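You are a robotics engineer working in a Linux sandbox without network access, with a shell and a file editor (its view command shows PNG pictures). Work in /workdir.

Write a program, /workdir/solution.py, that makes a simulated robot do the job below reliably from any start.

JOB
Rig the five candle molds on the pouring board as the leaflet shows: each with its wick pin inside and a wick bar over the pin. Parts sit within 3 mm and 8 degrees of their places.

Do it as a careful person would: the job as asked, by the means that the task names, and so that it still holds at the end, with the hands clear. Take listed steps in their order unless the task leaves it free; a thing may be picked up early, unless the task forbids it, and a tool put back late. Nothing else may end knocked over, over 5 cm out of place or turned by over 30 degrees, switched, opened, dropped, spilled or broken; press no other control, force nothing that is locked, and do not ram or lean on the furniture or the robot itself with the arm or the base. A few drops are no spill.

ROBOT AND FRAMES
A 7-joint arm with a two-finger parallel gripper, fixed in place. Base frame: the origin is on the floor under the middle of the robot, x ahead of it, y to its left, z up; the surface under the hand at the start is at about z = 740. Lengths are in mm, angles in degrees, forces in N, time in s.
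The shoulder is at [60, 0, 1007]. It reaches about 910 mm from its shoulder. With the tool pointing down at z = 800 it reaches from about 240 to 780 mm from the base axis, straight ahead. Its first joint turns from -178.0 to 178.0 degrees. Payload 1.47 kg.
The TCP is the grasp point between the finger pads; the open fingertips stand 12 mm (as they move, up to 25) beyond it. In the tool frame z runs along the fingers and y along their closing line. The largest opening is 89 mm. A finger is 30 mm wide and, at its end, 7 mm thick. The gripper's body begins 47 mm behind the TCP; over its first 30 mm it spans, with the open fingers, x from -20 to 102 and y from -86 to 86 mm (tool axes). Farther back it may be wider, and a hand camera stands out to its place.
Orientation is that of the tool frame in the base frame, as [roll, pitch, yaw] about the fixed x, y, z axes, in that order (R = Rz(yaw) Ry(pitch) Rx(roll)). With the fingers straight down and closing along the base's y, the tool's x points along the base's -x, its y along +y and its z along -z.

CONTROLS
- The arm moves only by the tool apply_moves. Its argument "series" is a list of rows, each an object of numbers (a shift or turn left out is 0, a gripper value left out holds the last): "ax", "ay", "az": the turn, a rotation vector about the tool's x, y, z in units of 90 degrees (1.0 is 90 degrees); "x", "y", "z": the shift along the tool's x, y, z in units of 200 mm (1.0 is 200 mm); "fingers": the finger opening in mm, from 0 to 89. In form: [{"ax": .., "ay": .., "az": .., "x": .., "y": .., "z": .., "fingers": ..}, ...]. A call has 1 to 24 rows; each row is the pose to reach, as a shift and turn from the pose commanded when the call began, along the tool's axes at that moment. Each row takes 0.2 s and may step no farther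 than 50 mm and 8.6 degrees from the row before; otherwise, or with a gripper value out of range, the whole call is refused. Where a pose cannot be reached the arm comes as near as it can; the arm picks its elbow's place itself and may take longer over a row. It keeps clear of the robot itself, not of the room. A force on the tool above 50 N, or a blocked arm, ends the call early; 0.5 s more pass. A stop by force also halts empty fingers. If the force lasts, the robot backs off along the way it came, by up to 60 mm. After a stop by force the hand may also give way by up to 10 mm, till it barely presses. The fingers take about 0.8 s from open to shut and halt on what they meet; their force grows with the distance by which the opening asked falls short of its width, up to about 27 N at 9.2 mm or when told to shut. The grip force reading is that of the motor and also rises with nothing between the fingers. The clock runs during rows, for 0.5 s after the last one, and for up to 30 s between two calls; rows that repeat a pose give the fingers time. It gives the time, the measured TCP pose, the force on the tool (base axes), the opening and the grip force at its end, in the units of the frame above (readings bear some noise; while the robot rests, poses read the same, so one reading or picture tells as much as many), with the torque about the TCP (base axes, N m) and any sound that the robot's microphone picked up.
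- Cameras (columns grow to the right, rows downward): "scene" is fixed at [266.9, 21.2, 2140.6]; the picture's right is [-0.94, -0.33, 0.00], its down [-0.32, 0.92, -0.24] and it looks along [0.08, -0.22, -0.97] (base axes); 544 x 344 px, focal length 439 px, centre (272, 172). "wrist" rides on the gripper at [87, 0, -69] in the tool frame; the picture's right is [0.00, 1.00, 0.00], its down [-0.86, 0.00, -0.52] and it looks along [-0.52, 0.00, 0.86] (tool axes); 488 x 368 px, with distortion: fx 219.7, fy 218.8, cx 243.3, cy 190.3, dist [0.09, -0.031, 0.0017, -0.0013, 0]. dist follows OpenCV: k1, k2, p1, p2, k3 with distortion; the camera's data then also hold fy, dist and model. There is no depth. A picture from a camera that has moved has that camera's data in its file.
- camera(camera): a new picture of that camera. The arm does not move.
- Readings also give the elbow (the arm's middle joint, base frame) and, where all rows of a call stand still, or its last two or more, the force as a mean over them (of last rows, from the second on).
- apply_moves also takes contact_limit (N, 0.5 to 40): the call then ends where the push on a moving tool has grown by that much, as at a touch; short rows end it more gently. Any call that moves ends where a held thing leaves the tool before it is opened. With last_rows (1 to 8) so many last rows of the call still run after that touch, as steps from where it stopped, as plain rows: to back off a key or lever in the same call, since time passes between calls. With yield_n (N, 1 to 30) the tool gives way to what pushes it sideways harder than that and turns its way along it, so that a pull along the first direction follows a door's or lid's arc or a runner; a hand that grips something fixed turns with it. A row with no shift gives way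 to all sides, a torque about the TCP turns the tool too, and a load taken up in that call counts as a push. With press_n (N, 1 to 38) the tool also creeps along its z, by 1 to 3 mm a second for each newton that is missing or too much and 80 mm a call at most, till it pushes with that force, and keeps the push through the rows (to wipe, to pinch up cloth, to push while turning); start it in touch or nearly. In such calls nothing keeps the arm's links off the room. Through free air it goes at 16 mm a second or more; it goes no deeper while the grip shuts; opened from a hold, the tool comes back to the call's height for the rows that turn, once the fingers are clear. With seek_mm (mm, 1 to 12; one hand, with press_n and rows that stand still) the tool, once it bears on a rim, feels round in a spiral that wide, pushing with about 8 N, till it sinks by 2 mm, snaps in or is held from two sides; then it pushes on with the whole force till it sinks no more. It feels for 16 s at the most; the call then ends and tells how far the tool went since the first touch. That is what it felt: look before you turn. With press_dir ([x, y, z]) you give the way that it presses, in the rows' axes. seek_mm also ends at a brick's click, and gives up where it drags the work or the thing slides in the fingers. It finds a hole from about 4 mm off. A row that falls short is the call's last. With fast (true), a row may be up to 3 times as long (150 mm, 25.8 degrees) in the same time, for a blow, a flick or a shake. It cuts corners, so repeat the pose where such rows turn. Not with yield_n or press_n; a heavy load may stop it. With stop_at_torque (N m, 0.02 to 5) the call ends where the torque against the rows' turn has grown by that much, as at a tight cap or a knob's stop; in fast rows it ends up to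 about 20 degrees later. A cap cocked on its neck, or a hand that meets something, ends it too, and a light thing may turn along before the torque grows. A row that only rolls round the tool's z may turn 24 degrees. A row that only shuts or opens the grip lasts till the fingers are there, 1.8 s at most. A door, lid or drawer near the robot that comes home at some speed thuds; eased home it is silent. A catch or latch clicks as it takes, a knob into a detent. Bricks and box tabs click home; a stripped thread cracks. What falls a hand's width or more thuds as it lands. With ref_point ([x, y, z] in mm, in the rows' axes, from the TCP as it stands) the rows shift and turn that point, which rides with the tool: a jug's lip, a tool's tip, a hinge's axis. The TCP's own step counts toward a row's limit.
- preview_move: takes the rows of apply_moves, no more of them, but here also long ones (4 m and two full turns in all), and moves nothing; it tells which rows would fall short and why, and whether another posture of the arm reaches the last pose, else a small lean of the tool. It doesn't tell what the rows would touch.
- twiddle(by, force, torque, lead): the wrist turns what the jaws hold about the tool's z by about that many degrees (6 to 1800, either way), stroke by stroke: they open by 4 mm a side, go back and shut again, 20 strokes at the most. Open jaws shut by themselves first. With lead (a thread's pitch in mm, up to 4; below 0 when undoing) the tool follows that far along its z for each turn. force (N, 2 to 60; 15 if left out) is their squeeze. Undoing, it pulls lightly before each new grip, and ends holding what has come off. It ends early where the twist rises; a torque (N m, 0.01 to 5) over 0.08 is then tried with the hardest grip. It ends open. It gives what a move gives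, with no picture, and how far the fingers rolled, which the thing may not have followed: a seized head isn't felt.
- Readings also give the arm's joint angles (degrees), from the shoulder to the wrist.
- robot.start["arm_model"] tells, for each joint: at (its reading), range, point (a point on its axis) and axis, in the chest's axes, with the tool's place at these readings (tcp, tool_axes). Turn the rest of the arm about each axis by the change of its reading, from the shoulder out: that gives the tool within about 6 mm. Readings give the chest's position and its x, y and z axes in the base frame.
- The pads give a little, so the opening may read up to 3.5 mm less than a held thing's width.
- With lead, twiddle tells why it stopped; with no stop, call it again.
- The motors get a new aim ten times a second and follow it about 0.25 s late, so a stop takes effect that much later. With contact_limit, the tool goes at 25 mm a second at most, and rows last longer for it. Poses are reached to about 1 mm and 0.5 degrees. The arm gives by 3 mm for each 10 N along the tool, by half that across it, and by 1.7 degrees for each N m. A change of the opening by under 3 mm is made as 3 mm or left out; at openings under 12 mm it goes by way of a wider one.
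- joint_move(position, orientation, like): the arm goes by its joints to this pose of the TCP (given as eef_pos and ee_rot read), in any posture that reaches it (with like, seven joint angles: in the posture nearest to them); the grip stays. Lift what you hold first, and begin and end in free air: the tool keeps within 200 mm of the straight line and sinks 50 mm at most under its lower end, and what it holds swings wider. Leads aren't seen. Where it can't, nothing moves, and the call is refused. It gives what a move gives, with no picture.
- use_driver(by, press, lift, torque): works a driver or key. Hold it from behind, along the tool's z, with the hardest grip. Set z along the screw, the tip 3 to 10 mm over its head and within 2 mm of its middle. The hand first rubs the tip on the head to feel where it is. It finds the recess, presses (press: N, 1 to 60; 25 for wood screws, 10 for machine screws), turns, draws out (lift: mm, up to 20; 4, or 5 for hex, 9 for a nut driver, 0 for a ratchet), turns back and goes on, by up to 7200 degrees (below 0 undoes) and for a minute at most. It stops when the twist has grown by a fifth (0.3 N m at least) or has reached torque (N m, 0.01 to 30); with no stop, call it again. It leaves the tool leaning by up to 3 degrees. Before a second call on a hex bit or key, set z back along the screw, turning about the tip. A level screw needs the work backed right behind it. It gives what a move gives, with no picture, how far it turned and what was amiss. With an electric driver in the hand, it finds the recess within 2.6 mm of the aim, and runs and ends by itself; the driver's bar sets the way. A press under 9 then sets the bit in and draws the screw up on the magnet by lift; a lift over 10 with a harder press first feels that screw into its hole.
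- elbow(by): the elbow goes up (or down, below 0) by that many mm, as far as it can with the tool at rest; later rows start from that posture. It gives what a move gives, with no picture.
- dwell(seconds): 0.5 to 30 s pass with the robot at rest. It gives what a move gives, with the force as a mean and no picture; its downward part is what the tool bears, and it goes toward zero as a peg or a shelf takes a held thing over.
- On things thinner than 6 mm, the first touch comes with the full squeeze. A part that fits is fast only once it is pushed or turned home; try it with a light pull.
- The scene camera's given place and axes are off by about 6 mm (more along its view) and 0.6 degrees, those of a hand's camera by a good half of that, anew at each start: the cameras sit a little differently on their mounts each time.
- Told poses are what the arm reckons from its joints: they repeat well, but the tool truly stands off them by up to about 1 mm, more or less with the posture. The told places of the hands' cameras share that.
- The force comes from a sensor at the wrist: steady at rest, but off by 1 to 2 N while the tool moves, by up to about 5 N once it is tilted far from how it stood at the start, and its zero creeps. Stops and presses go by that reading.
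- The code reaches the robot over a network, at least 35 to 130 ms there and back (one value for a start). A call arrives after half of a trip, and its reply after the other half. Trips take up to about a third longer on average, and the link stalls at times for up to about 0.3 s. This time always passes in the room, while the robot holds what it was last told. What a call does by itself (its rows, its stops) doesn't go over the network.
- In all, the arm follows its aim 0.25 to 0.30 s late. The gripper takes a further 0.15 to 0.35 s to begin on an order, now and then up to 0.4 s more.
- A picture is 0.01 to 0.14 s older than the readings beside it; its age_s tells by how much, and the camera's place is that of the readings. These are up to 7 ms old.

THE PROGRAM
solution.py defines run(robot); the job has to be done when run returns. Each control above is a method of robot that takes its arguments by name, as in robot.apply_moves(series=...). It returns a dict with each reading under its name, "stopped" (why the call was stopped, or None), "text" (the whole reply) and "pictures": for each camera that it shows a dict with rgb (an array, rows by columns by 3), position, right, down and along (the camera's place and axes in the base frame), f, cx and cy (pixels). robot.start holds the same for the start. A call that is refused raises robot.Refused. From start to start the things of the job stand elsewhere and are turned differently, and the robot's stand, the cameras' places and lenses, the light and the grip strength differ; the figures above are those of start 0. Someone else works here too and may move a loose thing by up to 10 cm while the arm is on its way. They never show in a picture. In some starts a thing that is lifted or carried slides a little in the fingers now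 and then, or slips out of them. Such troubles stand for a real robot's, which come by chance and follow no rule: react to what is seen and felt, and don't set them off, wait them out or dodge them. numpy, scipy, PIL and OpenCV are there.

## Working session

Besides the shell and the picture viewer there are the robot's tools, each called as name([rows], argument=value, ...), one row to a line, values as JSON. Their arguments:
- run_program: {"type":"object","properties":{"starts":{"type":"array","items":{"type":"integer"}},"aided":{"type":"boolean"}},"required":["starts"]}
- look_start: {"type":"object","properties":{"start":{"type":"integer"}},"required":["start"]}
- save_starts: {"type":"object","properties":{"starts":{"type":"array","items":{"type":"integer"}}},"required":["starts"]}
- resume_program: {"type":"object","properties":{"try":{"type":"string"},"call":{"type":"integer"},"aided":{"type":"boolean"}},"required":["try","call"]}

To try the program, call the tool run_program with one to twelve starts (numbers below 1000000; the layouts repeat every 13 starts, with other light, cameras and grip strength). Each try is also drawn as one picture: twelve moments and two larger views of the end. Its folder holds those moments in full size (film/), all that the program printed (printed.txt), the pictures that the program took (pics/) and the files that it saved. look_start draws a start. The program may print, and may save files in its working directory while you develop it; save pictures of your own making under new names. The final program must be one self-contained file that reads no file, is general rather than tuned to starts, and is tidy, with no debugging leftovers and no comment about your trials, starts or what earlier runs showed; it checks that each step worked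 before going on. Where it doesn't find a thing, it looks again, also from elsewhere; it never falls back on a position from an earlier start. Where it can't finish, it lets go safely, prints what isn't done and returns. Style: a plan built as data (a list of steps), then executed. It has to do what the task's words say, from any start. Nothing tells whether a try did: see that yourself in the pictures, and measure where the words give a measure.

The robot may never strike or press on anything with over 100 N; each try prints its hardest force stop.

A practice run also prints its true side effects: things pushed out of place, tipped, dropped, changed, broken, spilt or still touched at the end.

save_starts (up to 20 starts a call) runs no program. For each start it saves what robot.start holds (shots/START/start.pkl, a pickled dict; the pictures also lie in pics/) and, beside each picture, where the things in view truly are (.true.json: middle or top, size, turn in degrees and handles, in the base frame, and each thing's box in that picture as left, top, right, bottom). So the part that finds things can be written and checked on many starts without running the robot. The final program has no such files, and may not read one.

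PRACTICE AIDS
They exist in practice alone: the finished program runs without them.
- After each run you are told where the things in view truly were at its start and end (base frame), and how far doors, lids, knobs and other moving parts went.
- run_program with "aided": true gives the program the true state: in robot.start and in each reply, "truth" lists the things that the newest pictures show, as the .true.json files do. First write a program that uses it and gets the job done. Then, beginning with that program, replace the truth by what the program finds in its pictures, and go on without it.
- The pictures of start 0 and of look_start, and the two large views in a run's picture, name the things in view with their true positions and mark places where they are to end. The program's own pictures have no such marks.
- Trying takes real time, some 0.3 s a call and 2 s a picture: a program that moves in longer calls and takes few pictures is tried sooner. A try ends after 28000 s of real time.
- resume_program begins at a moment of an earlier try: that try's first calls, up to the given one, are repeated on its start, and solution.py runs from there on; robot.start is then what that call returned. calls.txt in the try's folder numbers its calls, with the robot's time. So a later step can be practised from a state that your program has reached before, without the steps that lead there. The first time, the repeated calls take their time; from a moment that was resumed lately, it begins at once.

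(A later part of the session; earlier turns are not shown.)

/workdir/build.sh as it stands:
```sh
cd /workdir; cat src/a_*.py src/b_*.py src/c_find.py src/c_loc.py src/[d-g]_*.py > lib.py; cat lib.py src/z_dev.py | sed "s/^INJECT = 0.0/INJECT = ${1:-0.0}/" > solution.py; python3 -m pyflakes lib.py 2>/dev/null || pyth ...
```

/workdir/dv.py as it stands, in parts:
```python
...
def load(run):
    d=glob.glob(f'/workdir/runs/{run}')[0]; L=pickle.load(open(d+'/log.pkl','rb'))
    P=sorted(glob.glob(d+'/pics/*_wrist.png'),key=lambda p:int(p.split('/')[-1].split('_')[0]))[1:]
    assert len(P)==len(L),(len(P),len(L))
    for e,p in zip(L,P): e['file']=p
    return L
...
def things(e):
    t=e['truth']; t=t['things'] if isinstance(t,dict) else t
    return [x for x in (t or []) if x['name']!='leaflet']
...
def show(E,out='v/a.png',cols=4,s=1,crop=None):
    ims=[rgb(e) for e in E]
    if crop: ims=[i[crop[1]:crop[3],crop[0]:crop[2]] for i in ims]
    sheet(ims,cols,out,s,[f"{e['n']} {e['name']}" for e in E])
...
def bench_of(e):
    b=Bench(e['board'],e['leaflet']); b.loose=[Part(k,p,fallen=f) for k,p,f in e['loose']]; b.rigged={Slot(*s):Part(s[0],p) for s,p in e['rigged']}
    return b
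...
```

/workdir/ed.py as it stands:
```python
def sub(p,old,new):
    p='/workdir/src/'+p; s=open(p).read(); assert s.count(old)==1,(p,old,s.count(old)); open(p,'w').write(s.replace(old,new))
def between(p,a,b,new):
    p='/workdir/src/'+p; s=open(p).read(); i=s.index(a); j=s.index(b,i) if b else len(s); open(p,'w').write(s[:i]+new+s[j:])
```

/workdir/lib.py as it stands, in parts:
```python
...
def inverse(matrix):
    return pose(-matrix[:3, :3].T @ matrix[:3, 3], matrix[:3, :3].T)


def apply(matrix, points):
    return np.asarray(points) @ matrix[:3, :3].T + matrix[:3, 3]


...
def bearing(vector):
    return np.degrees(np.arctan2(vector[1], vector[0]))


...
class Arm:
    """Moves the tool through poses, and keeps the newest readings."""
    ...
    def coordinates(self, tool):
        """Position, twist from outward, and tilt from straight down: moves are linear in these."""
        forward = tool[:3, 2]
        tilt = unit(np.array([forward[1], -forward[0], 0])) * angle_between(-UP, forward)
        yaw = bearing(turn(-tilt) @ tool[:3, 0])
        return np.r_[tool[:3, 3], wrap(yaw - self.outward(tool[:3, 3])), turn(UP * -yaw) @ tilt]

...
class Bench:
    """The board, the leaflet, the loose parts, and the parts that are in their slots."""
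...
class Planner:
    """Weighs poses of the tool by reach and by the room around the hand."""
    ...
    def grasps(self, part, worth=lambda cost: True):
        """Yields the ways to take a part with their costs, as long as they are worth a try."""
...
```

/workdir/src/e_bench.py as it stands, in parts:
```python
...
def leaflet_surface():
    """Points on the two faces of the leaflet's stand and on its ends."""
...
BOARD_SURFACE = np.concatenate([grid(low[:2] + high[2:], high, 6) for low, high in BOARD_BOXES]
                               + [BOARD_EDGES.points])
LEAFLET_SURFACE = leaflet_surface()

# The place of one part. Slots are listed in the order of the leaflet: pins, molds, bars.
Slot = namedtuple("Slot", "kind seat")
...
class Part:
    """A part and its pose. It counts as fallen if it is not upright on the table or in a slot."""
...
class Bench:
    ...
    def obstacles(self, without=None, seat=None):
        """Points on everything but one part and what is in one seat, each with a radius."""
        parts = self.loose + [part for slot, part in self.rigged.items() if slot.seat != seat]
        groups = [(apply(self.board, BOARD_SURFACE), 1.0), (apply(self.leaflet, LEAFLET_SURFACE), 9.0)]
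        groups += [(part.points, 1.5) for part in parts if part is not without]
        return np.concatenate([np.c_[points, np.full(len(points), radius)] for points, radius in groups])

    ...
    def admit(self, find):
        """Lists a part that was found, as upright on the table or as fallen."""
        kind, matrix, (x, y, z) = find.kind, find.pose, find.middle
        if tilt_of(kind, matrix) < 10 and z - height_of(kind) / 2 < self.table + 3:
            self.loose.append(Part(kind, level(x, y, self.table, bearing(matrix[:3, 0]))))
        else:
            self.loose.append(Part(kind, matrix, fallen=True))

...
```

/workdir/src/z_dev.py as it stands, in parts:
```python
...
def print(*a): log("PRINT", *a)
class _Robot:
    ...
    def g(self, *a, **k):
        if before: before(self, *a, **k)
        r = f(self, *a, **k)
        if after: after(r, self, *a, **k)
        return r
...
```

run_program(starts=[120,121,122,123,124,125,126,127,128,129], aided=true)

```text
start 120: the program ran to its end; ended at 1075 s after 531 calls; force stops 0; side effects: none; picture: runs/018_start120/film.png
truly, at the start (base frame, mm): wick pin middle [199.0, -406.0, 784.0], turned -1.0 degrees; wick pin middle [165.0, -496.0, 784.0], turned 180.0 degrees; wick pin middle [273.0, -616.0, 784.0], turned -18.0 degrees; wick pin middle [435.0, -618.0, 784.0], turned 111.0 degrees; wick pin middle [128.0, -662.0, 784.0], turned 19.0 degrees; hexagonal mold middle [524.0, -137.0, 772.0], turned 152.0 degrees; round mold middle [752.0, -342.0, 772.0], turned -73.0 degrees; diamond mold middle [675.0, -143.0, 772.0], turned 10.0 degrees; oval mold middle [604.0, -207.0, 772.0], turned 141.0 degrees; square mold middle [408.0, -177.0, 772.0], turned 95.0 degrees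; wick bar middle [449.0, -259.0, 746.0], turned -87.0 degrees; wick bar middle [402.0, -343.0, 746.0], turned -153.0 degrees; wick bar middle [279.0, -435.0, 746.0], turned -176.0 degrees; wick bar middle [251.0, -334.0, 746.0], turned 50.0 degrees; wick bar middle [533.0, -508.0, 746.0], turned 132.0 degrees
truly, at the end (base frame, mm): wick pin middle [413.0, -498.0, 805.0], turned 14.0 degrees; wick pin middle [356.0, -554.0, 805.0], turned -166.0 degrees; wick pin middle [469.0, -441.0, 805.0], turned -43.0 degrees; wick pin middle [582.0, -328.0, 805.0], turned 141.0 degrees; wick pin middle [526.0, -385.0, 805.0], turned 64.0 degrees; hexagonal mold middle [582.0, -328.0, 793.0], turned 165.0 degrees; round mold middle [526.0, -385.0, 793.0], turned -43.0 degrees; diamond mold middle [469.0, -441.0, 793.0], turned 45.0 degrees; oval mold middle [413.0, -498.0, 793.0], turned 45.0 degrees; square mold middle [357.0, -554.0, 793.0], turned -45.0 degrees; wick bar middle [413.0, -498.0, 832.0], turned -45.0 degrees; wick bar middle [470.0, -442.0, 832.0], turned 135.0 degrees; wick bar middle [526.0, -385.0, 832.0], turned 135.0 degrees; wick bar middle [583.0, -328.0, 832.0], turned 135.0 degrees; wick bar middle [356.0, -555.0, 832.0], turned 134.0 degrees
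[91] INJECT pin [0, 68, 205]
[91] PRINT pin in the diamond seat: injected: the held thing left the tool
[145] INJECT pin [-232, 167, 124]
[145] PRINT pick up a fallen part: injected: the held thing left the tool
[457] INJECT bar [-79, 243, 157]
[457] PRINT bar in the hexagon seat: injected: the held thing left the tool
[473] INJECT bar [-222, 176, 153]
[473] PRINT pick up a fallen part: injected: the held thing left the tool
[531] PRINT All five molds are rigged.

start 121: the program ran to its end; ended at 1391 s after 664 calls; force stops 0; side effects: none; picture: runs/018_start121/film.png
truly, at the start (base frame, mm): wick pin middle [838.0, -362.0, 784.0], turned -50.0 degrees; wick pin middle [502.0, -118.0, 784.0], turned -109.0 degrees; wick pin middle [616.0, -419.0, 784.0], turned 3.0 degrees; wick pin middle [434.0, -166.0, 784.0], turned -174.0 degrees; wick pin middle [447.0, -236.0, 784.0], turned -6.0 degrees; hexagonal mold middle [430.0, -68.0, 772.0], turned 10.0 degrees; round mold middle [795.0, 298.0, 772.0], turned -140.0 degrees; diamond mold middle [495.0, 186.0, 772.0], turned 176.0 degrees; oval mold middle [755.0, 102.0, 772.0], turned -98.0 degrees; square mold middle [740.0, -21.0, 772.0], turned -94.0 degrees; wick bar middle [569.0, -1.0, 746.0], turned -65.0 degrees; wick bar middle [510.0, -254.0, 746.0], turned 141.0 degrees; wick bar middle [447.0, -351.0, 746.0], turned 64.0 degrees; wick bar middle [515.0, 5.0, 746.0], turned -76.0 degrees; wick bar middle [752.0, -223.0, 746.0], turned -102.0 degrees
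truly, at the end (base frame, mm): 
amond seat: injected: the held thing left the tool
[172] INJECT square [-134, -99, 191]
[172] PRINT square in the square seat: injected: the held thing left the tool
[303] INJECT hexagon [114, 126, 192]
[303] PRINT hexagon in the hexagon seat: injected: the held thing left the tool
[440] PRINT bar in the hexagon seat: the bar can't be taken
[458] INJECT bar [0, 37, 153]
[458] PRINT bar in the hexagon seat: injected: the held thing left the tool
[489] INJECT bar [53, 157, 157]
[489] PRINT pick up a fallen part: injected: the held thing left the tool
[596] INJECT bar [0, 171, 156]
[596] PRINT bar in the diamond seat: injected: the held thing left the tool
[664] PRINT All five molds are rigged.

start 122: the program ran to its end; ended at 866 s after 442 calls; force stops 0; side effects: none; picture: runs/018_start122/film.png
truly, at the start (base frame, mm): wick pin middle [411.0, -768.0, 784.0], turned -44.0 degrees; wick pin middle [229.0, -403.0, 784.0], turned 92.0 degrees; wick pin middle [321.0, -461.0, 784.0], turned 154.0 degrees; wick pin middle [148.0, -660.0, 784.0], turned -53.0 degrees; wick pin middle [311.0, -682.0, 784.0], turned -138.0 degrees; hexagonal mold middle [581.0, -472.0, 772.0], turned -56.0 degrees; round mold middle [400.0, -353.0, 772.0], turned -101.0 degrees; diamond mold middle [657.0, -114.0, 772.0], turned -178.0 degrees; oval mold middle [501.0, -225.0, 772.0], turned -28.0 degrees; square mold middle [317.0, -191.0, 772.0], turned 50.0 degrees; wick bar middle [505.0, -542.0, 746.0], turned -103.0 degrees; wick bar middle [62.0, -554.0, 746.0], turned 27.0 degrees; wick bar middle [292.0, -308.0, 746.0], turned 24.0 degrees; wick bar middle [260.0, -487.0, 746.0], turned -24.0 degrees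; wick bar middle [168.0, -409.0, 746.0], turned 139.0 degrees
truly, at the end (base frame, mm): wick pin middle [583.0, -328.0, 805.0], turned -14.0 degrees; wick pin middle [413.0, -497.0, 805.0], turned 91.0 degrees; wick pin middle [357.0, -554.0, 805.0], turned 155.0 degrees; wick pin middle [469.0, -441.0, 805.0], turned -23.0 degrees; wick pin middle [526.0, -385.0, 805.0], turned -107.0 degrees; hexagonal mold middle [583.0, -328.0, 793.0], turned -15.0 degrees; round mold middle [526.0, -384.0, 793.0], turned -20.0 degrees; diamond mold middle [470.0, -441.0, 793.0], turned -135.0 degrees; oval mold middle [413.0, -497.0, 793.0], turned -135.0 degrees; square mold middle [356.0, -554.0, 793.0], turned -45.0 degrees; wick bar middle [583.0, -328.0, 832.0], turned -44.0 degrees; wick bar middle [413.0, -498.0, 832.0], turned 135.0 degrees; wick bar middle [470.0, -441.0, 832.0], turned -46.0 degrees; wick bar middle [526.0, -385.0, 832.0], turned -45.0 degrees; wick bar middle [356.0, -554.0, 832.0], turned 135.0 degrees
[33] PRINT make room: the bar is not between the fingers
[151] INJECT square [69, 284, 192]
[151] PRINT square in the square seat: injected: the held thing left the tool
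[255] PRINT round in the round seat: stopped in row 6: the held thing left the tool; the commanded pose is now
[373] PRINT bar in the round seat: stopped in row 5: the held thing left the tool; the commanded pose is now t
[442] PRINT All five molds are rigged.

start 123: the program ran to its end; ended at 1140 s after 559 calls; force stops 0; side effects: none; picture: runs/018_start123/film.png
truly, at the start (base frame, mm): wick pin middle [335.0, -637.0, 784.0], turned 60.0 degrees; wick pin middle [250.0, -616.0, 784.0], turned -43.0 degrees; wick pin middle [150.0, -457.0, 784.0], turned -59.0 degrees; wick pin middle [218.0, -564.0, 784.0], turned 126.0 degrees; wick pin middle [225.0, -464.0, 784.0], turned 21.0 degrees; hexagonal mold middle [517.0, -265.0, 772.0], turned -5.0 degrees; round mold middle [718.0, -70.0, 772.0], turned -87.0 degrees; diamond mold middle [744.0, -241.0, 772.0], turned 60.0 degrees; oval mold middle [649.0, -403.0, 772.0], turned 105.0 degrees; square mold middle [340.0, -421.0, 772.0], turned -63.0 degrees; wick bar middle [498.0, -173.0, 746.0], turned -166.0 degrees; wick bar middle [360.0, -239.0, 746.0], turned -135.0 degrees; wick bar middle [545.0, -505.0, 746.0], turned -123.0 degrees; wick bar middle [314.0, -325.0, 746.0], turned -73.0 degrees; wick bar middle [395.0, -295.0, 746.0], turned -13.0 degrees
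truly, at the end (base frame, mm): 
[62] INJECT pin [-329, 32, 205]
[62] PRINT pin in the oval seat: injected: the held thing left the tool
[110] PRINT pin in the oval seat: stopped in row 8: the held thing left the tool; the commanded pose is now th
[215] INJECT pin [-284, -41, 205]
[215] PRINT pin in the hexagon seat: injected: the held thing left the tool
[457] INJECT bar [-39, -98, 159]
[457] PRINT bar in the hexagon seat: injected: the held thing left the tool
[501] INJECT bar [-244, 124, 157]
[501] PRINT pick up a fallen part: injected: the held thing left the tool
[559] PRINT All five molds are rigged.

start 124: the program ran to its end; ended at 900 s after 450 calls; force stops 0; side effects: none; picture: runs/018_start124/film.png
truly, at the start (base frame, mm): wick pin middle [237.0, -677.0, 784.0], turned -148.0 degrees; wick pin middle [314.0, -725.0, 784.0], turned -24.0 degrees; wick pin middle [443.0, -573.0, 784.0], turned -137.0 degrees; wick pin middle [198.0, -611.0, 784.0], turned 10.0 degrees; wick pin middle [162.0, -377.0, 784.0], turned -141.0 degrees; hexagonal mold middle [716.0, -261.0, 772.0], turned -107.0 degrees; round mold middle [763.0, -431.0, 772.0], turned 170.0 degrees; diamond mold middle [501.0, -77.0, 772.0], turned -149.0 degrees; oval mold middle [569.0, -237.0, 772.0], turned -98.0 degrees; square mold middle [405.0, -217.0, 772.0], turned -45.0 degrees; wick bar middle [560.0, -492.0, 746.0], turned -36.0 degrees; wick bar middle [380.0, -337.0, 746.0], turned 112.0 degrees; wick bar middle [228.0, -313.0, 746.0], turned -4.0 degrees; wick bar middle [188.0, -513.0, 746.0], turned -137.0 degrees; wick bar middle [254.0, -406.0, 746.0], turned -149.0 degrees
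truly, at the end (base frame, mm): wick pin middle [434.0, -476.0, 805.0], turned -124.0 degrees; wick pin middle [548.0, -363.0, 805.0], turned 21.0 degrees; wick pin middle [491.0, -420.0, 805.0], turned -122.0 degrees; wick pin middle [378.0, -533.0, 805.0], turned 25.0 degrees; wick pin middle [321.0, -590.0, 805.0], turned -126.0 degrees; hexagonal mold middle [547.0, -364.0, 793.0], turned -16.0 degrees; round mold middle [491.0, -420.0, 793.0], turned -175.0 degrees; diamond mold middle [435.0, -477.0, 793.0], turned -135.0 degrees; oval mold middle [378.0, -533.0, 793.0], turned 44.0 degrees; square mold middle [321.0, -590.0, 793.0], turned -135.0 degrees; wick bar middle [491.0, -420.0, 832.0], turned 135.0 degrees; wick bar middle [321.0, -590.0, 832.0], turned 135.0 degrees; wick bar middle [378.0, -533.0, 832.0], turned -45.0 degrees; wick bar middle [434.0, -476.0, 832.0], turned -46.0 degrees; wick bar middle [548.0, -363.0, 832.0], turned -45.0 degrees
[37] PRINT make room: stopped in row 7: the held thing left the tool; the commanded pose is now the measured o
[92] PRINT pin in the diamond seat: stopped in row 6: the held thing left the tool; the commanded pose is now 
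[188] INJECT oval [267, 74, 193]
[188] PRINT oval in the oval seat: injected: the held thing left the tool
[203] INJECT oval [271, 95, 172]
[203] PRINT pick up a fallen part: injected: the held thing left the tool
[450] PRINT All five molds are rigged.

start 125: the program ran to its end; ended at 1155 s after 561 calls; force stops 0; side effects: none; picture: runs/018_start125/film.png
truly, at the start (base frame, mm): wick pin middle [759.0, -267.0, 784.0], turned 141.0 degrees; wick pin middle [462.0, -189.0, 784.0], turned -178.0 degrees; wick pin middle [637.0, -304.0, 784.0], turned -149.0 degrees; wick pin middle [532.0, -252.0, 784.0], turned -162.0 degrees; wick pin middle [444.0, -28.0, 784.0], turned -15.0 degrees; hexagonal mold middle [736.0, 220.0, 772.0], turned 64.0 degrees; round mold middle [538.0, 153.0, 772.0], turned 94.0 degrees; diamond mold middle [650.0, 299.0, 772.0], turned 94.0 degrees; oval mold middle [397.0, 90.0, 772.0], turned 145.0 degrees; square mold middle [744.0, -64.0, 772.0], turned -116.0 degrees; wick bar middle [465.0, 216.0, 746.0], turned 28.0 degrees; wick bar middle [518.0, 45.0, 746.0], turned 143.0 degrees; wick bar middle [743.0, -168.0, 746.0], turned 64.0 degrees; wick bar middle [775.0, -388.0, 746.0], turned -57.0 degrees; wick bar middle [555.0, -110.0, 746.0], turned 95.0 degrees
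truly, at the end (base frame, mm): wick pin middle [644.0, 130.0, 805.0], turned 171.0 degrees; wick pin middle [644.0, 50.0, 805.0], turned -148.0 degrees; wick pin middle [643.0, -110.0, 805.0], turned -134.0 degrees; wick pin middle [644.0, -190.0, 805.0], turned 134.0 degrees; wick pin middle [644.0, -30.0, 805.0], turned -20.0 degrees; hexagonal mold middle [644.0, 130.0, 793.0], turned 90.0 degrees; round mold middle [644.0, 50.0, 793.0], turned 124.0 degrees; diamond mold middle [645.0, -30.0, 793.0], turned 90.0 degrees; oval mold middle [644.0, -111.0, 793.0], turned 90.0 degrees; square mold middle [644.0, -190.0, 793.0], turned 180.0 degrees; wick bar middle [645.0, -190.0, 832.0], turned 0.0 degrees; wick bar middle [644.0, -110.0, 832.0], turned 180.0 degrees; wick bar middle [782.0, -196.0, 746.0], turned 107.0 degrees; wick bar middle [645.0, 50.0, 832.0], turned 0.0 degrees; wick bar middle [644.0, -30.0, 832.0], turned 0.0 degrees
 held thing left the tool
[383] INJECT bar [-116, -102, 160]
[383] PRINT bar in the round seat: injected: the held thing left the tool
[428] INJECT bar [-292, 135, 156]
[428] PRINT pick up a fallen part: injected: the held thing left the tool
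[478] INJECT bar [-132, -103, 140]
[478] PRINT bar in the hexagon seat: injected: the held thing left the tool
[492] PRINT bar in the hexagon seat: the bar can't be taken
[502] PRINT bar in the hexagon seat: the bar can't be taken
[511] PRINT bar in the hexagon seat: the bar can't be taken
[521] PRINT bar in the hexagon seat: the bar can't be taken
[533] PRINT bar in the hexagon seat: the bar can't be taken
[561] PRINT Not done: bar in the hexagon seat.

start 126: the program ran to its end; ended at 892 s after 471 calls; force stops 0; side effects: none; picture: runs/018_start126/film.png
truly, at the start (base frame, mm): wick pin middle [363.0, -706.0, 784.0], turned 119.0 degrees; wick pin middle [346.0, -371.0, 784.0], turned 125.0 degrees; wick pin middle [143.0, -591.0, 784.0], turned -17.0 degrees; wick pin middle [389.0, -610.0, 784.0], turned 129.0 degrees; wick pin middle [400.0, -296.0, 784.0], turned 93.0 degrees; hexagonal mold middle [572.0, -484.0, 772.0], turned 124.0 degrees; round mold middle [718.0, -323.0, 772.0], turned 92.0 degrees; diamond mold middle [879.0, -190.0, 772.0], turned -151.0 degrees; oval mold middle [454.0, -343.0, 772.0], turned 179.0 degrees; square mold middle [316.0, -303.0, 772.0], turned 65.0 degrees; wick bar middle [470.0, -123.0, 746.0], turned -164.0 degrees; wick bar middle [532.0, -156.0, 746.0], turned 89.0 degrees; wick bar middle [211.0, -510.0, 746.0], turned -4.0 degrees; wick bar middle [218.0, -349.0, 746.0], turned -34.0 degrees; wick bar middle [269.0, -447.0, 746.0], turned -33.0 degrees
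truly, at the end (base frame, mm): 
[132] INJECT square [-112, 206, 193]
[132] PRINT square in the square seat: injected: the held thing left the tool
[291] INJECT bar [-160, 0, 155]
[291] PRINT bar in the square seat: injected: the held thing left the tool
[313] INJECT bar [-186, 142, 137]
[313] PRINT pick up a fallen part: injected: the held thing left the tool
[345] PRINT bar in the square seat: stopped in row 10: the held thing left the tool; the commanded pose is now
[364] INJECT bar [-160, 2, 157]
[364] PRINT bar in the square seat: injected: the held thing left the tool
[471] PRINT All five molds are rigged.

start 127: the program ran to its end; ended at 1442 s after 699 calls; force stops 0; side effects: none; picture: runs/018_start127/film.png
truly, at the start (base frame, mm): wick pin middle [617.0, 105.0, 784.0], turned 148.0 degrees; wick pin middle [633.0, -301.0, 784.0], turned 65.0 degrees; wick pin middle [511.0, -210.0, 784.0], turned 139.0 degrees; wick pin middle [598.0, -405.0, 784.0], turned 152.0 degrees; wick pin middle [783.0, -222.0, 784.0], turned -178.0 degrees; hexagonal mold middle [488.0, 158.0, 772.0], turned -53.0 degrees; round mold middle [597.0, 410.0, 772.0], turned -21.0 degrees; diamond mold middle [507.0, 344.0, 772.0], turned -45.0 degrees; oval mold middle [783.0, 260.0, 772.0], turned 126.0 degrees; square mold middle [524.0, 66.0, 772.0], turned -88.0 degrees; wick bar middle [560.0, -27.0, 746.0], turned -19.0 degrees; wick bar middle [570.0, -110.0, 746.0], turned -107.0 degrees; wick bar middle [563.0, -228.0, 746.0], turned -74.0 degrees; wick bar middle [452.0, -18.0, 746.0], turned 73.0 degrees; wick bar middle [790.0, 4.0, 746.0], turned 106.0 degrees
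truly, at the end (base frame, mm): wick pin middle [694.0, -140.0, 805.0], turned 118.0 degrees; wick pin middle [694.0, -60.0, 805.0], turned -129.0 degrees; wick pin middle [694.0, 20.0, 805.0], turned -98.0 degrees; wick pin middle [694.0, 100.0, 805.0], turned -74.0 degrees; wick pin middle [694.0, 180.0, 805.0], turned -149.0 degrees; hexagonal mold middle [694.0, 180.0, 793.0], turned -30.0 degrees; round mold middle [694.0, 100.0, 793.0], turned -7.0 degrees; diamond mold middle [694.0, 20.0, 793.0], turned -90.0 degrees; oval mold middle [694.0, -61.0, 793.0], turned 90.0 degrees; square mold middle [694.0, -140.0, 793.0], turned 180.0 degrees; wick bar middle [693.0, -60.0, 832.0], turned 0.0 degrees; wick bar middle [694.0, 181.0, 832.0], turned 180.0 degrees; wick bar middle [694.0, -140.0, 832.0], turned 0.0 degrees; wick bar middle [695.0, 101.0, 832.0], turned 0.0 degrees; wick bar middle [694.0, 20.0, 832.0], turned -1.0 degrees
t: injected: the held thing left the tool
[146] INJECT pin [-386, 307, 106]
[146] PRINT pick up a fallen part: injected: the held thing left the tool
[226] INJECT pin [-399, 288, 150]
[226] PRINT pin in the oval seat: injected: the held thing left the tool
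[265] INJECT pin [-230, 181, 204]
[265] PRINT pin in the diamond seat: injected: the held thing left the tool
[338] INJECT pin [-424, 97, 205]
[338] PRINT pin in the round seat: injected: the held thing left the tool
[420] PRINT square in the square seat: the square is not between the fingers
[628] PRINT bar in the round seat: stopped in row 5: the held thing left the tool; the commanded pose is now t
[699] PRINT All five molds are rigged.

start 128: the program ran to its end; ended at 1030 s after 525 calls; force stops 0; side effects: none; picture: runs/018_start128/film.png
truly, at the start (base frame, mm): wick pin middle [617.0, -215.0, 784.0], turned -46.0 degrees; wick pin middle [688.0, -352.0, 784.0], turned 63.0 degrees; wick pin middle [811.0, -242.0, 784.0], turned 146.0 degrees; wick pin middle [371.0, -117.0, 784.0], turned 20.0 degrees; wick pin middle [544.0, 90.0, 784.0], turned 179.0 degrees; hexagonal mold middle [501.0, 449.0, 772.0], turned 50.0 degrees; round mold middle [523.0, 224.0, 772.0], turned -82.0 degrees; diamond mold middle [426.0, 232.0, 772.0], turned 165.0 degrees; oval mold middle [485.0, 5.0, 772.0], turned 16.0 degrees; square mold middle [746.0, 248.0, 772.0], turned 49.0 degrees; wick bar middle [742.0, -28.0, 746.0], turned -175.0 degrees; wick bar middle [513.0, -135.0, 746.0], turned 58.0 degrees; wick bar middle [494.0, -327.0, 746.0], turned -176.0 degrees; wick bar middle [683.0, -247.0, 746.0], turned 117.0 degrees; wick bar middle [754.0, 99.0, 746.0], turned 61.0 degrees; leaflet middle [893.0, 70.0, 873.0], turned -90.0 degrees
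truly, at the end (base frame, mm): wick pin middle [643.0, 70.0, 805.0], turned -31.0 degrees; wick pin middle [644.0, 150.0, 805.0], turned 108.0 degrees; wick pin middle [644.0, 229.0, 805.0], turned 177.0 degrees; wick pin middle [644.0, -10.0, 805.0], turned 34.0 degrees; wick pin middle [644.0, -90.0, 805.0], turned 149.0 degrees; hexagonal mold middle [644.0, 229.0, 793.0], turned 90.0 degrees; round mold middle [644.0, 150.0, 793.0], turned -67.0 degrees; diamond mold middle [644.0, 70.0, 793.0], turned 90.0 degrees; oval mold middle [645.0, -10.0, 793.0], turned -90.0 degrees; square mold middle [644.0, -90.0, 793.0], turned -90.0 degrees; wick bar middle [644.0, 229.0, 832.0], turned 179.0 degrees; wick bar middle [644.0, -10.0, 832.0], turned 0.0 degrees; wick bar middle [644.0, -90.0, 832.0], turned 180.0 degrees; wick bar middle [644.0, 70.0, 832.0], turned 180.0 degrees; wick bar middle [645.0, 151.0, 832.0], turned 0.0 degrees
[33] PRINT make room: the bar is not between the fingers
[245] INJECT bar [-316, -39, 120]
[245] PRINT bar in the square seat: injected: the held thing left the tool
[264] PRINT pick up a fallen part: the arm fell short
[312] INJECT bar [-397, 150, 101]
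[312] PRINT bar in the square seat: injected: the held thing left the tool
[393] INJECT bar [18, -105, 104]
[393] PRINT bar in the round seat: injected: the held thing left the tool
[525] PRINT All five molds are rigged.

start 129: the program ran to its end; ended at 1026 s after 519 calls; force stops 0; side effects: none; picture: runs/018_start129/film.png
truly, at the start (base frame, mm): wick pin middle [201.0, -525.0, 784.0], turned -118.0 degrees; wick pin middle [131.0, -756.0, 784.0], turned 59.0 degrees; wick pin middle [416.0, -592.0, 784.0], turned 138.0 degrees; wick pin middle [293.0, -779.0, 784.0], turned -165.0 degrees; wick pin middle [178.0, -616.0, 784.0], turned 20.0 degrees; hexagonal mold middle [188.0, -436.0, 772.0], turned 133.0 degrees; round mold middle [440.0, -310.0, 772.0], turned -123.0 degrees; diamond mold middle [472.0, -127.0, 772.0], turned 58.0 degrees; oval mold middle [710.0, -205.0, 772.0], turned 114.0 degrees; square mold middle [298.0, -353.0, 772.0], turned 50.0 degrees; wick bar middle [360.0, -326.0, 746.0], turned 108.0 degrees; wick bar middle [398.0, -222.0, 746.0], turned -170.0 degrees; wick bar middle [509.0, -558.0, 746.0], turned -131.0 degrees; wick bar middle [95.0, -690.0, 746.0], turned 67.0 degrees; wick bar middle [269.0, -422.0, 746.0], turned -49.0 degrees
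truly, at the end (base frame, mm): wick pin middle [377.0, -533.0, 805.0], turned -31.0 degrees; wick pin middle [491.0, -420.0, 805.0], turned 104.0 degrees; wick pin middle [435.0, -476.0, 805.0], turned 152.0 degrees; wick pin middle [547.0, -364.0, 805.0], turned -120.0 degrees; wick pin middle [321.0, -590.0, 805.0], turned 35.0 degrees; hexagonal mold middle [548.0, -364.0, 793.0], turned -135.0 degrees; round mold middle [491.0, -420.0, 793.0], turned -78.0 degrees; diamond mold middle [435.0, -476.0, 793.0], turned 45.0 degrees; oval mold middle [378.0, -533.0, 793.0], turned 46.0 degrees; square mold middle [321.0, -590.0, 793.0], turned -45.0 degrees; wick bar middle [378.0, -533.0, 832.0], turned 135.0 degrees; wick bar middle [434.0, -476.0, 832.0], turned 135.0 degrees; wick bar middle [547.0, -364.0, 832.0], turned -45.0 degrees; wick bar middle [491.0, -420.0, 832.0], turned 135.0 degrees; wick bar middle [321.0, -590.0, 832.0], turned -45.0 degrees
[33] PRINT make room: the bar is not between the fingers
[59] INJECT pin [-160, 0, 157]
[59] PRINT pin in the square seat: injected: the held thing left the tool
[113] INJECT pin [-284, 213, 160]
[113] PRINT pick up a fallen part: injected: the held thing left the tool
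[140] INJECT pin [-325, 252, 161]
[140] PRINT pick up a fallen part: injected: the held thing left the tool
[431] INJECT bar [154, 206, 157]
[431] PRINT bar in the diamond seat: injected: the held thing left the tool
[519] PRINT All five molds are rigged.
```

```bash
cd /workdir; cat lg2.py | head -30; python lg2.py 018_start125 470 565 | cut -c1-170 | head -60
```

```text
# condensed log: runs of fruitless searches are counted
import sys,glob,re
for d in sorted(glob.glob('runs/'+sys.argv[1])):
    lo,hi=(int(sys.argv[2]),int(sys.argv[3])) if len(sys.argv)>2 else (0,1e9)
    print('==',d); weak=[]; out=[]
    def flush():
        global weak
        if weak: out.append(f'   {len(weak)} weak, best '+' ; '.join(w[1] for w in sorted(weak)[::-1][:2]))
        weak=[]
    for l in open(d+'/log.txt'):
        l=l.rstrip(); n=int(l[1:l.index(']')]); t=l[l.index(']')+1:].strip()
        if not lo<=n<=hi: continue
        if t.startswith('search') :
            s=float(t.split()[3])
            if s<.85: weak.append((s,f'{n} '+t[7:])); continue
        if re.match(r'STEP (?!search)|closed|lower -?[0-3]\.|pick .*True|unwound|held|around|missing|! |survey|PRINT.*inject',t): continue
        flush(); out.append(f'{n} '+re.sub(r'; the comm.*|PRINT |stopped in ','',t).replace(', ',',')[:100])
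    flush(); print('\n'.join(out))
== runs/018_start125
478 INJECT bar [-132,-103,140]
492 search bar 4 2.24 [-166,-138,6] 1
492 bar in the hexagon seat: the bar can't be taken
502 bar in the hexagon seat: the bar can't be taken
511 bar in the hexagon seat: the bar can't be taken
521 bar in the hexagon seat: the bar can't be taken
533 bar in the hexagon seat: the bar can't be taken
561 Not done: bar in the hexagon seat.
```

```bash
cd /workdir; python lg2.py 018_start121 425 460 | cut -c1-170 | head -24; echo; python lg2.py 018_start128 240 300 | cut -c1-170 | head -30
```

```text
== runs/018_start121
440 bar in the hexagon seat: the bar can't be taken
458 INJECT bar [0,37,153]

== runs/018_start128
245 INJECT bar [-316,-39,120]
257 search bar 4 2.34 [-300,-65,7] 89
257 pick bar@[-300,-65,7] tilt89 [-95.   1.  20.   0.] 67 False
264 pick up a fallen part: the arm fell short
284 search bar 4 2.23 [-437,250,6] 4
```

```bash
cd /workdir; awk -F'[][]' '$2>=478 && $2<=565' runs/018_start125/log.txt | cut -c1-150 | head -70; cat dv.py
```

```text
[478] INJECT bar [-132, -103, 140]
[478] PRINT bar in the hexagon seat: injected: the held thing left the tool
[478] STEP free the hand
[482] STEP take stock
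[482]  around [-132, -103, 140]
[486]   unwound [ -3.  -9.  -0. 118.  -0.  71.   0.] None 1007.1
[492]   search bar 4 2.24 [-166, -138, 6] 1
[492]   missing [] fallen [] rigged 14 leads []
[492] STEP bar in the hexagon seat
[492] PRINT bar in the hexagon seat: the bar can't be taken
[492] STEP free the hand
[493] STEP take stock
[493]  around [-220, -3, 157]
[502]   missing [] fallen [] rigged 14 leads []
[502] STEP bar in the hexagon seat
[502] PRINT bar in the hexagon seat: the bar can't be taken
[502] STEP free the hand
[503] STEP take stock
[503]  around [-225, -14, 195]
[511]   missing [] fallen [] rigged 14 leads []
[511] STEP bar in the hexagon seat
[511] PRINT bar in the hexagon seat: the bar can't be taken
[511] STEP free the hand
[512] STEP take stock
[512]  around [-295, 98, 155]
[521]   missing [] fallen [] rigged 14 leads []
[521] STEP bar in the hexagon seat
[521] PRINT bar in the hexagon seat: the bar can't be taken
[521] STEP free the hand
[522] STEP take stock
[522]  around [-274, 83, 193]
[527]   unwound [-32.  -9.  -2. 118.  -0.  71.   0.] None 1092.4
[533]   missing [] fallen [] rigged 14 leads []
[533] STEP bar in the hexagon seat
[533] PRINT bar in the hexagon seat: the bar can't be taken
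[533] STEP free the hand
[534] STEP take stock
[534]  around [-251, 69, 193]
[543]   missing [] fallen [] rigged 14 leads []
[543] STEP inspect
[543] STEP take stock
[543]  around [-90, 0, 0]
[551]   missing [] fallen [] rigged 14 leads []
[551] STEP take stock
[551]  around [90, 0, 0]
[560]   missing [] fallen [] rigged 14 leads []
[561] PRINT Not done: bar in the hexagon seat.
from lib import *; from sheet import sheet; import pickle,glob,json,sys
np.set_printoptions(suppress=True,linewidth=200,precision=2)
def kind_of(n): return {'wick pin':'pin','wick bar':'bar','hexagonal mold':'hexagon'}.get(n,n.split()[0])
def load(run):
    d=glob.glob(f'/workdir/runs/{run}')[0]; L=pickle.load(open(d+'/log.pkl','rb'))
    P=sorted(glob.glob(d+'/pics/*_wrist.png'),key=lambda p:int(p.split('/')[-1].split('_')[0]))[1:]
    assert len(P)==len(L),(len(P),len(L))
    for e,p in zip(L,P): e['file']=p
    return L
def rgb(e): return cv2.imread(e['file'])[...,::-1].copy()
def view(e,mount=None): return View({**e['pic'],'rgb':rgb(e)},e['mount'] if mount is None else mount,e['tool'],e['opening'])
def things(e):
    t=e['truth']; t=t['things'] if isinstance(t,dict) else t
    return [x for x in (t or []) if x['name']!='leaflet']
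def expected(e): return e['tool']@inverse(e['grip']) if e.get('grip') is not None and e['name']!='left' else e['part']
def true_of(e):
    c=middle(e['kind'],expected(e)); T=[t for t in things(e) if kind_of(t['name'])==e['kind']]
    return min(T,key=lambda t:np.linalg.norm(t['centre']-c)) if T else None
def draw(im,v,pts,col=(0,255,255),s=1):
    for p in v.project(pts): cv2.circle(im,tuple(np.round(((p+.5)*s-.5)*16).astype(int)),8,col,-1,cv2.LINE_AA,4)
def show(E,out='v/a.png',cols=4,s=1,crop=None):
    ims=[rgb(e) for e in E]
    if crop: ims=[i[crop[1]:crop[3],crop[0]:crop[2]] for i in ims]
    sheet(ims,cols,out,s,[f"{e['n']} {e['name']}" for e in E])
def runs_of(args): return [d.split('/')[-1] for a in args for d in sorted(glob.glob('/workdir/runs/'+a))]
def bench_of(e):
    b=Bench(e['board'],e['leaflet']); b.loose=[Part(k,p,fallen=f) for k,p,f in e['loose']]; b.rigged={Slot(*s):Part(s[0],p) for s,p in e['rigged']}
    return b
def groups(run):
    L=load(run); G=[]; last=None
    lines=[l for l in open(f'/workdir/runs/{run}/log.txt') if ' around [' in l]
    starts=[(int(l[1:l.index(']')]),json.loads(l[l.index('around')+7:])) for l in lines]
    for i,(n,c) in enumerate(starts):
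        end=starts[i+1][0] if i+1<len(starts) else 1e9
        E=[e for e in L if n<e['n']<=end and e['name'].startswith('look_around')]
        if E: G.append((E[-1]['n'],apply(E[0]['board'],np.array([c[0],c[1],20.])),E))
    return {n:(c,E) for n,c,E in G}
```

```bash
cd /workdir; awk -F'[][]' '$2>=425 && $2<=456' runs/018_start121/log.txt | cut -c1-150 | head -30;  awk -F'[][]' '$2>=257 && $2<=284' runs/018_start128/log.txt | cut -c1-150 | head -30
```

```text
[426]   closed 67.9
[428]   held 0.82 [ 0.2 -1.5 -3. ]
[433]   lower -0.6 [ 85.  -0. -20.   0.] [-0.6, -0.3, 2.2]
[438] STEP bar in the hexagon seat
[438]  pick bar@[31, 68, 6] [ 11.   0. -10.   0.] 67 True
[440] PRINT bar in the hexagon seat: the bar can't be taken
[440] STEP free the hand
[441] STEP take stock
[441]  around [28, 84, 155]
[449]   missing [] fallen [] rigged 14 leads []
[449] STEP bar in the hexagon seat
[449]  pick bar@[0, 0, 92] [-87.   0.   0.   0.] 67 True
[456]   closed 67.9
[257]   search bar 4 2.34 [-300, -65, 7] 89
[257]   missing [] fallen ['bar@[-300, -65, 7] tilt89'] rigged 10 leads []
[257] STEP pick up a fallen part
[257]  pick bar@[-300, -65, 7] tilt89 [-95.   1.  20.   0.] 67 False
[262]   closed 68.0
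[264] PRINT pick up a fallen part: the arm fell short
[264] STEP free the hand
[268]   unwound [-48.  -9.  -0. 118.   0.  71.  -0.] None 520.7
[271]   lower -0.8 [  0.  -0. -50.   0.] [0.0, -0.5, 0.4]
[274] STEP take stock
[274]  around [-442, 249, 14]
[278]   unwound [-53.  -9.   2. 118.   0.  71.   0.] None 549.6
[284]   search bar 4 2.23 [-437, 250, 6] 4
[284]   missing [] fallen [] rigged 10 leads []
[284] STEP take stock
[284]  around [-427, 258, 155]
```

```bash
cd /workdir; cat t3.py | head -40; cat > u1.py <<'E'
from dv import *
class R: pass
def planner_of(run,n):
    L=load(run); e=[x for x in L if x['n']<=n][-1]; e2=[x for x in L if x['n']>n][0]
    b=bench_of(e2); r=R(); r.start=pickle.load(open('shots/0/start.pkl','rb')); a=Arm(r)
    a.reading=e['reading']; return a,b,Planner(a,b),L
if __name__=='__main__':
    a,b,P,L=planner_of(sys.argv[1],int(sys.argv[2]))
    print('leaflet',apply(inverse(b.board),b.leaflet[:3,3]),bearing((inverse(b.board)@b.leaflet)[:3,0]),'shoulder',apply(inverse(b.board),a.shoulder))
    for p in b.loose:
        print(p.kind,apply(inverse(b.board),p.middle),bearing((inverse(b.board)@p.pose)[:3,0]),len(list(P.grasps(p))))
    n=int(sys.argv[2]); show([e for e in L if e['n']<=n][-4:],cols=2)
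E
python u1.py 018_start125 492
```

```text
# planner coverage for parts that fall near where they stood
from dv import *
from p1 import world
from multiprocessing import Pool
import copy,time
def lying(kind,c,th,rnd,table):
    if kind=='bar': ax=turn(UP*th)@turn([90*rnd.integers(2),0,0])
    elif kind!='pin' and rnd.random()<.2: ax=turn(UP*th)
    else:
        roll={'pin':0,'round':0,'oval':90}.get(kind); roll=-POLYGONS[kind][1][rnd.integers(4)] if roll is None else roll
        ax=turn(UP*th)@turn([0,97.3 if kind=='pin' else 90,0])@turn(UP*roll)
    m=pose(axes=ax); pts=apply(m,surface(kind)); m[:3,3]=*(c-pts.mean(0))[:2],table-pts[:,2].min()
    return m
def cases(s,reps):
    arm,B=world(s); P=Planner(arm,B); rnd=np.random.default_rng(s); out=[]
    for p in [p for p in B.loose if p.kind!='pin' and P.is_cramped(p)]:
        cost,g=P.best_grasp(p); p.pose=P.spot_goal(p,g,P.spots(p))[1]
    for st in SLOTS:
        p=min([p for p in B.loose if p.kind==st.kind],key=lambda p:P.best_grasp(p,st)[0])
        B.loose.remove(p); ob=B.obstacles()
        for k in range(reps):
            for _ in range(200):
                c=p.middle+rnd.normal(0,45,3); m=lying(p.kind,c,rnd.uniform(0,360),rnd,B.table); pts=apply(m,surface(p.kind)); q=apply(inverse(B.board),pts)
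                inb=((abs(q[:,0])<211)&(abs(q[:,1])<56)).any(); l=apply(inverse(B.leaflet),pts); inl=((abs(l[:,0])<212)&(l[:,1]<1-l[:,2]*.53)).any()
                if not inb and not inl and np.linalg.norm(pts[:,None]-ob[ob[:,3]==1.5,:3],axis=2).min()>5: break
            out.append((s,p.kind,m,[(x.kind,x.pose) for x in B.loose],[(tuple(a),x.pose) for a,x in B.rigged.items()]))
        p.pose=B.place_of(st); B.rigged[st]=p
    return out
def setup(c):
    s,kind,m,loose,rig=c; arm,B=world(s); B.loose=[Part(*x) for x in loose]; B.rigged={Slot(*a):Part(a[0],x) for a,x in rig}
    B.admit(kind,m); return arm,B,Planner(arm,B),B.loose[-1]
def one(c):
    arm,B,P,p=setup(c); t=time.time(); cost,g=P.best_grasp(p); t=time.time()-t; alone=cost
    if g is None:
        B.loose=[p]; B.rigged={}; alone=P.best_grasp(p)[0]
    ax=p.pose[:3,long_axis(p.kind)]
    return (p.kind,p.fallen,apply(inverse(B.board),p.middle)[:2].round(),round(np.linalg.norm((p.middle-arm.shoulder)[:2])),round(wrap(bearing(ax)-arm.outward(p.middle))),cost,alone,round(t,1))
if __name__=='__main__':
  with Pool(2) as Q:
    try: C=pickle.load(open('v/t3c.pkl','rb'))
leaflet [  14. -159.    0.] 3.483633198661782e-18 shoulder [ 29.44 584.45 267.2 ]
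bar [-165.62 -138.43    6.  ] -163.27240180793154 0
```

View /workdir/v/a.png

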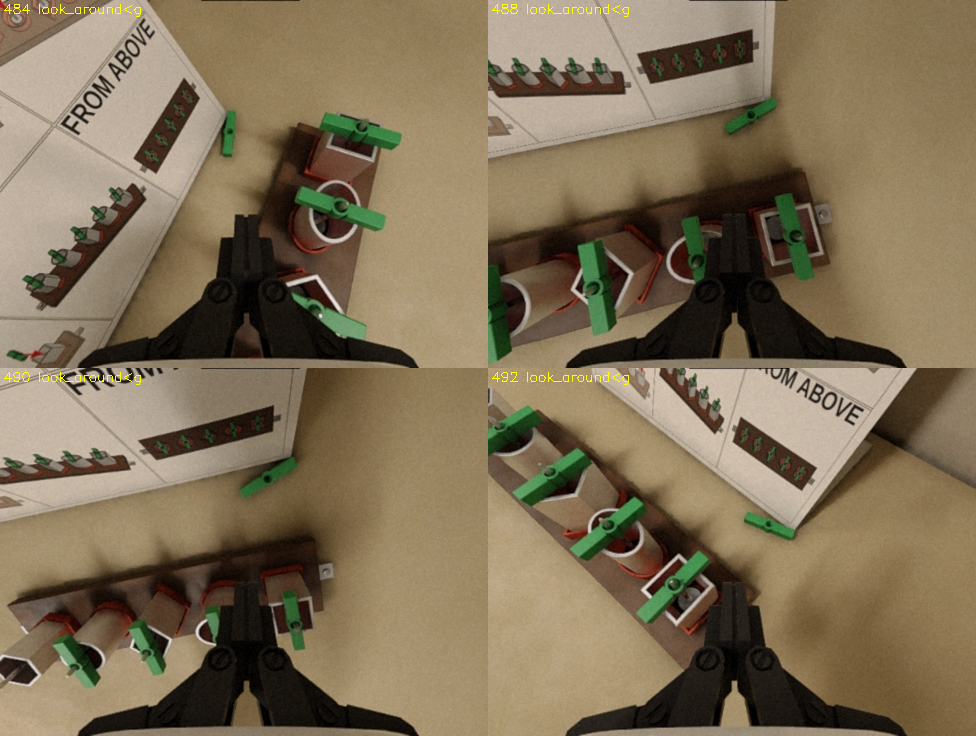

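```bash
cd /workdir; sed -n 40,70p t3.py; grep -n "HAND_BOXES\|def finger_boxes\|def fingertip\|LEAFLET_.* =\|HAND_CORNERS =" -A3 src/a_geom.py | head -70; cat > u2.py <<'E'
from u1 import *
import lib
a,b,P,L=planner_of('018_start125',492)
p=b.loose[0]; ob=Bench.obstacles
for rig in (1,0):
  for rad in (9,6,4,2,0):
    def o(s,without=None,seat=None):
        r=ob(s,without,seat); r[r[:,3]==9,3]=rad; return r
    Bench.obstacles=o
    if not rig: b.rigged={}
    G=sorted(P.grasps(p),key=lambda g:g[0]); print(rig,rad,len(G),[(round(c,1),a.coordinates(g.tool)[3:].round(),round(g.width),round(g.opening)) for c,g in G[:2]])
E
python u2.py
```

```text
    try: C=pickle.load(open('v/t3c.pkl','rb'))
    except: C=sum(Q.starmap(cases,[(s,2) for s in range(12)]),[]); pickle.dump(C,open('v/t3c.pkl','wb'))
    I=eval(sys.argv[1]) if sys.argv[1:] else range(len(C))
    R=Q.map(one,[C[i] for i in I],1)
  pickle.dump(dict(zip(I,R)),open('v/t3r.pkl','wb'))
  print(len(R),'inf',sum(r[5]==np.inf for r in R),'alone inf',sum(r[6]==np.inf for r in R),'lying',sum(50<=r[5]<np.inf for r in R),'time',np.percentile([r[7] for r in R],[50,90,100]))
  for i,r in zip(I,R):
    if r[5]==np.inf: print(i,*r[:5],round(r[6],0) if r[6]<np.inf else 'NEVER',end=' | ')
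24:LEAFLET_HALF, LEAFLET_HEIGHT, LEAFLET_DEPTH, LEAFLET_LEAN = 210.0, 265.0, 193.0, 28.0
25-WORK_AREA = ((-660.0, -330.0), (660.0, 420.0))
26-PIN_HEIGHT, DISC_RADIUS, DISC_TOP, SHAFT_RADIUS = 88.0, 13.0, 4.0, 2.5
27-MOLD_HEIGHT, WALL = 65.0, 3.0
--
182:def fingertip(opening):
183-    """How far the fingers stand beyond the TCP."""
184-    return np.sqrt(55.0 ** 2 - (opening / 2 - 8.6) ** 2) - 29.8
185-
--
187:def finger_boxes(opening):
188-    """Pads, fingers and knuckles as (low, high) corners in the tool frame."""
189-    inner, tip = opening / 2, fingertip(opening)
190-    right = [((-16, inner, tip - 15), (16, inner + 7, tip)),
--
198:HAND_BOXES = [((-24, -52, -90), (24, 52, -43)),         # body
199-              ((-38, -52, -250), (38, 52, -85)),        # body and flange
200-              ((-56, -18, -122), (-24, 18, -76)),       # cable box
201-              ((30, -16, -125), (105, 16, -56))]        # camera on its stalk
--
203:HAND_CORNERS = np.concatenate([box_corners(*box) for box in HAND_BOXES])
1 9 0 []
1 6 4 [(np.float64(10.8), array([ 32.,   0., -20.,   0.]), 67, 88), (np.float64(24.9), array([-46.,   0., -20.,   0.]), 12, 34)]
1 4 14 [(np.float64(8.9), array([ 32.,   0., -20.,   0.]), 67, 88), (np.float64(20.7), array([-45.,   0., -30.,   0.]), 12, 33)]
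1 2 24 [(np.float64(7.6), array([ 32.,   0., -20.,   0.]), 67, 88), (np.float64(17.4), array([-60.,   0., -30.,   0.]), 12, 24)]
1 0 39 [(np.float64(7.1), array([ 32.,   0., -20.,   0.]), 67, 88), (np.float64(10.2), array([ 32.,   0., -30.,   0.]), 67, 88)]
0 9 0 []
0 6 10 [(np.float64(10.8), array([ 32.,   0., -20.,   0.]), 67, 88), (np.float64(21.9), array([-45.,   0., -40.,   0.]), 12, 33)]
0 4 23 [(np.float64(8.9), array([ 32.,   0., -20.,   0.]), 67, 88), (np.float64(19.4), array([-45.,   0., -40.,   0.]), 12, 33)]
0 2 36 [(np.float64(7.6), array([ 32.,   0., -20.,   0.]), 67, 88), (np.float64(17.4), array([-60.,   0., -30.,   0.]), 12, 24)]
0 0 60 [(np.float64(6.8), array([ 32.,   0., -20.,   0.]), 67, 88), (np.float64(7.3), array([ 32.,   0., -30.,   0.]), 67, 88)]
```

```bash
cd /workdir; python - <<'E'
from ed import *
sub('e_bench.py','''        groups = [(apply(self.board, BOARD_SURFACE), 1.0), (apply(self.leaflet, LEAFLET_SURFACE), 9.0)]
''','''        groups = [(apply(self.board, BOARD_SURFACE), 1.0),
                  (apply(self.leaflet, LEAFLET_SURFACE), LEAFLET_MARGIN)]
''')
sub('e_bench.py','''LEAFLET_SURFACE = leaflet_surface()
''','''LEAFLET_SURFACE = leaflet_surface()
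LEAFLET_MARGIN = np.minimum(3 + LEAFLET_SURFACE[:, 2] / 20, 9)
''')
s=open('t3.py').read().replace('B.admit(kind,m)','B.admit(Part(kind,m))'); open('t3.py','w').write(s)
E
sh build.sh; ls -la v/t3c.pkl; timeout 570 python t3.py
```

```text
-rw-r--r-- 1 agent agent 193009 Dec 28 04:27 v/t3c.pkl
```

```bash
cd /workdir; (python t3.py > v/t3.out 2>&1; echo done >> v/t3.out) 
```

```text
Still running in the background as job /tmp/bash_jobs.1000/0cc58d52cd74 (pid 6792).
```

```bash
cd /workdir; cat s1.py; python - <<'E'
from dv import *
L=load('018_start124')
for e in L:
    for t in things(e):
        if 'oval' in t['name'] and 190<e['n']<230: print(e['n'],t); break
    if e['n']>200: break
E
```

```text
from dv import *
import re
for r in runs_of(sys.argv[1:]):
    try: T=open(f'runs/{r}/log.txt').read().split('\n')
    except: continue
    for i,l in enumerate(T):
        if 'PRINT' in l and 'left the tool' in l:
            pk=[x for x in T[:i] if ' pick ' in x and '@' in x][-1]; ar=[x for x in T[i:] if ' around ' in x][:1]
            se=[x for x in T[i:i+40] if 'search' in x and 'STEP' not in x and float(x.split()[4])>.85][:1]
            print(r[:3],r[9:],'inj' if 'inject' in l else 'NAT',re.search(r'row \d+',l).group() if 'row' in l else '',pk.split()[2]+''.join(pk.split()[3:5]),'stop',ar and ar[0][ar[0].index('around')+7:],'->',se and ' '.join(se[0].split()[5:]))
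191 {'name': 'oval mold', 'centre': [652.0, -307.0, 761.0], 'size': [57.0, 42.0, 65.0], 'yaw': -72.0, 'tilt': 90, 'foot_top_z': [740.0, 782.0]}
193 {'name': 'oval mold', 'centre': [652.0, -307.0, 761.0], 'size': [57.0, 42.0, 65.0], 'yaw': -72.0, 'tilt': 90, 'foot_top_z': [740.0, 782.0]}
195 {'name': 'oval mold', 'centre': [652.0, -307.0, 761.0], 'size': [57.0, 42.0, 65.0], 'yaw': -72.0, 'tilt': 90, 'foot_top_z': [740.0, 782.0]}
197 {'name': 'oval mold', 'centre': [652.0, -307.0, 761.0], 'size': [57.0, 42.0, 65.0], 'yaw': -72.0, 'tilt': 90, 'foot_top_z': [740.0, 782.0]}
207 {'name': 'oval mold', 'centre': [598.0, -214.0, 761.0], 'size': [57.0, 42.0, 65.0], 'yaw': -51.0, 'tilt': 90, 'foot_top_z': [740.0, 782.0]}
```

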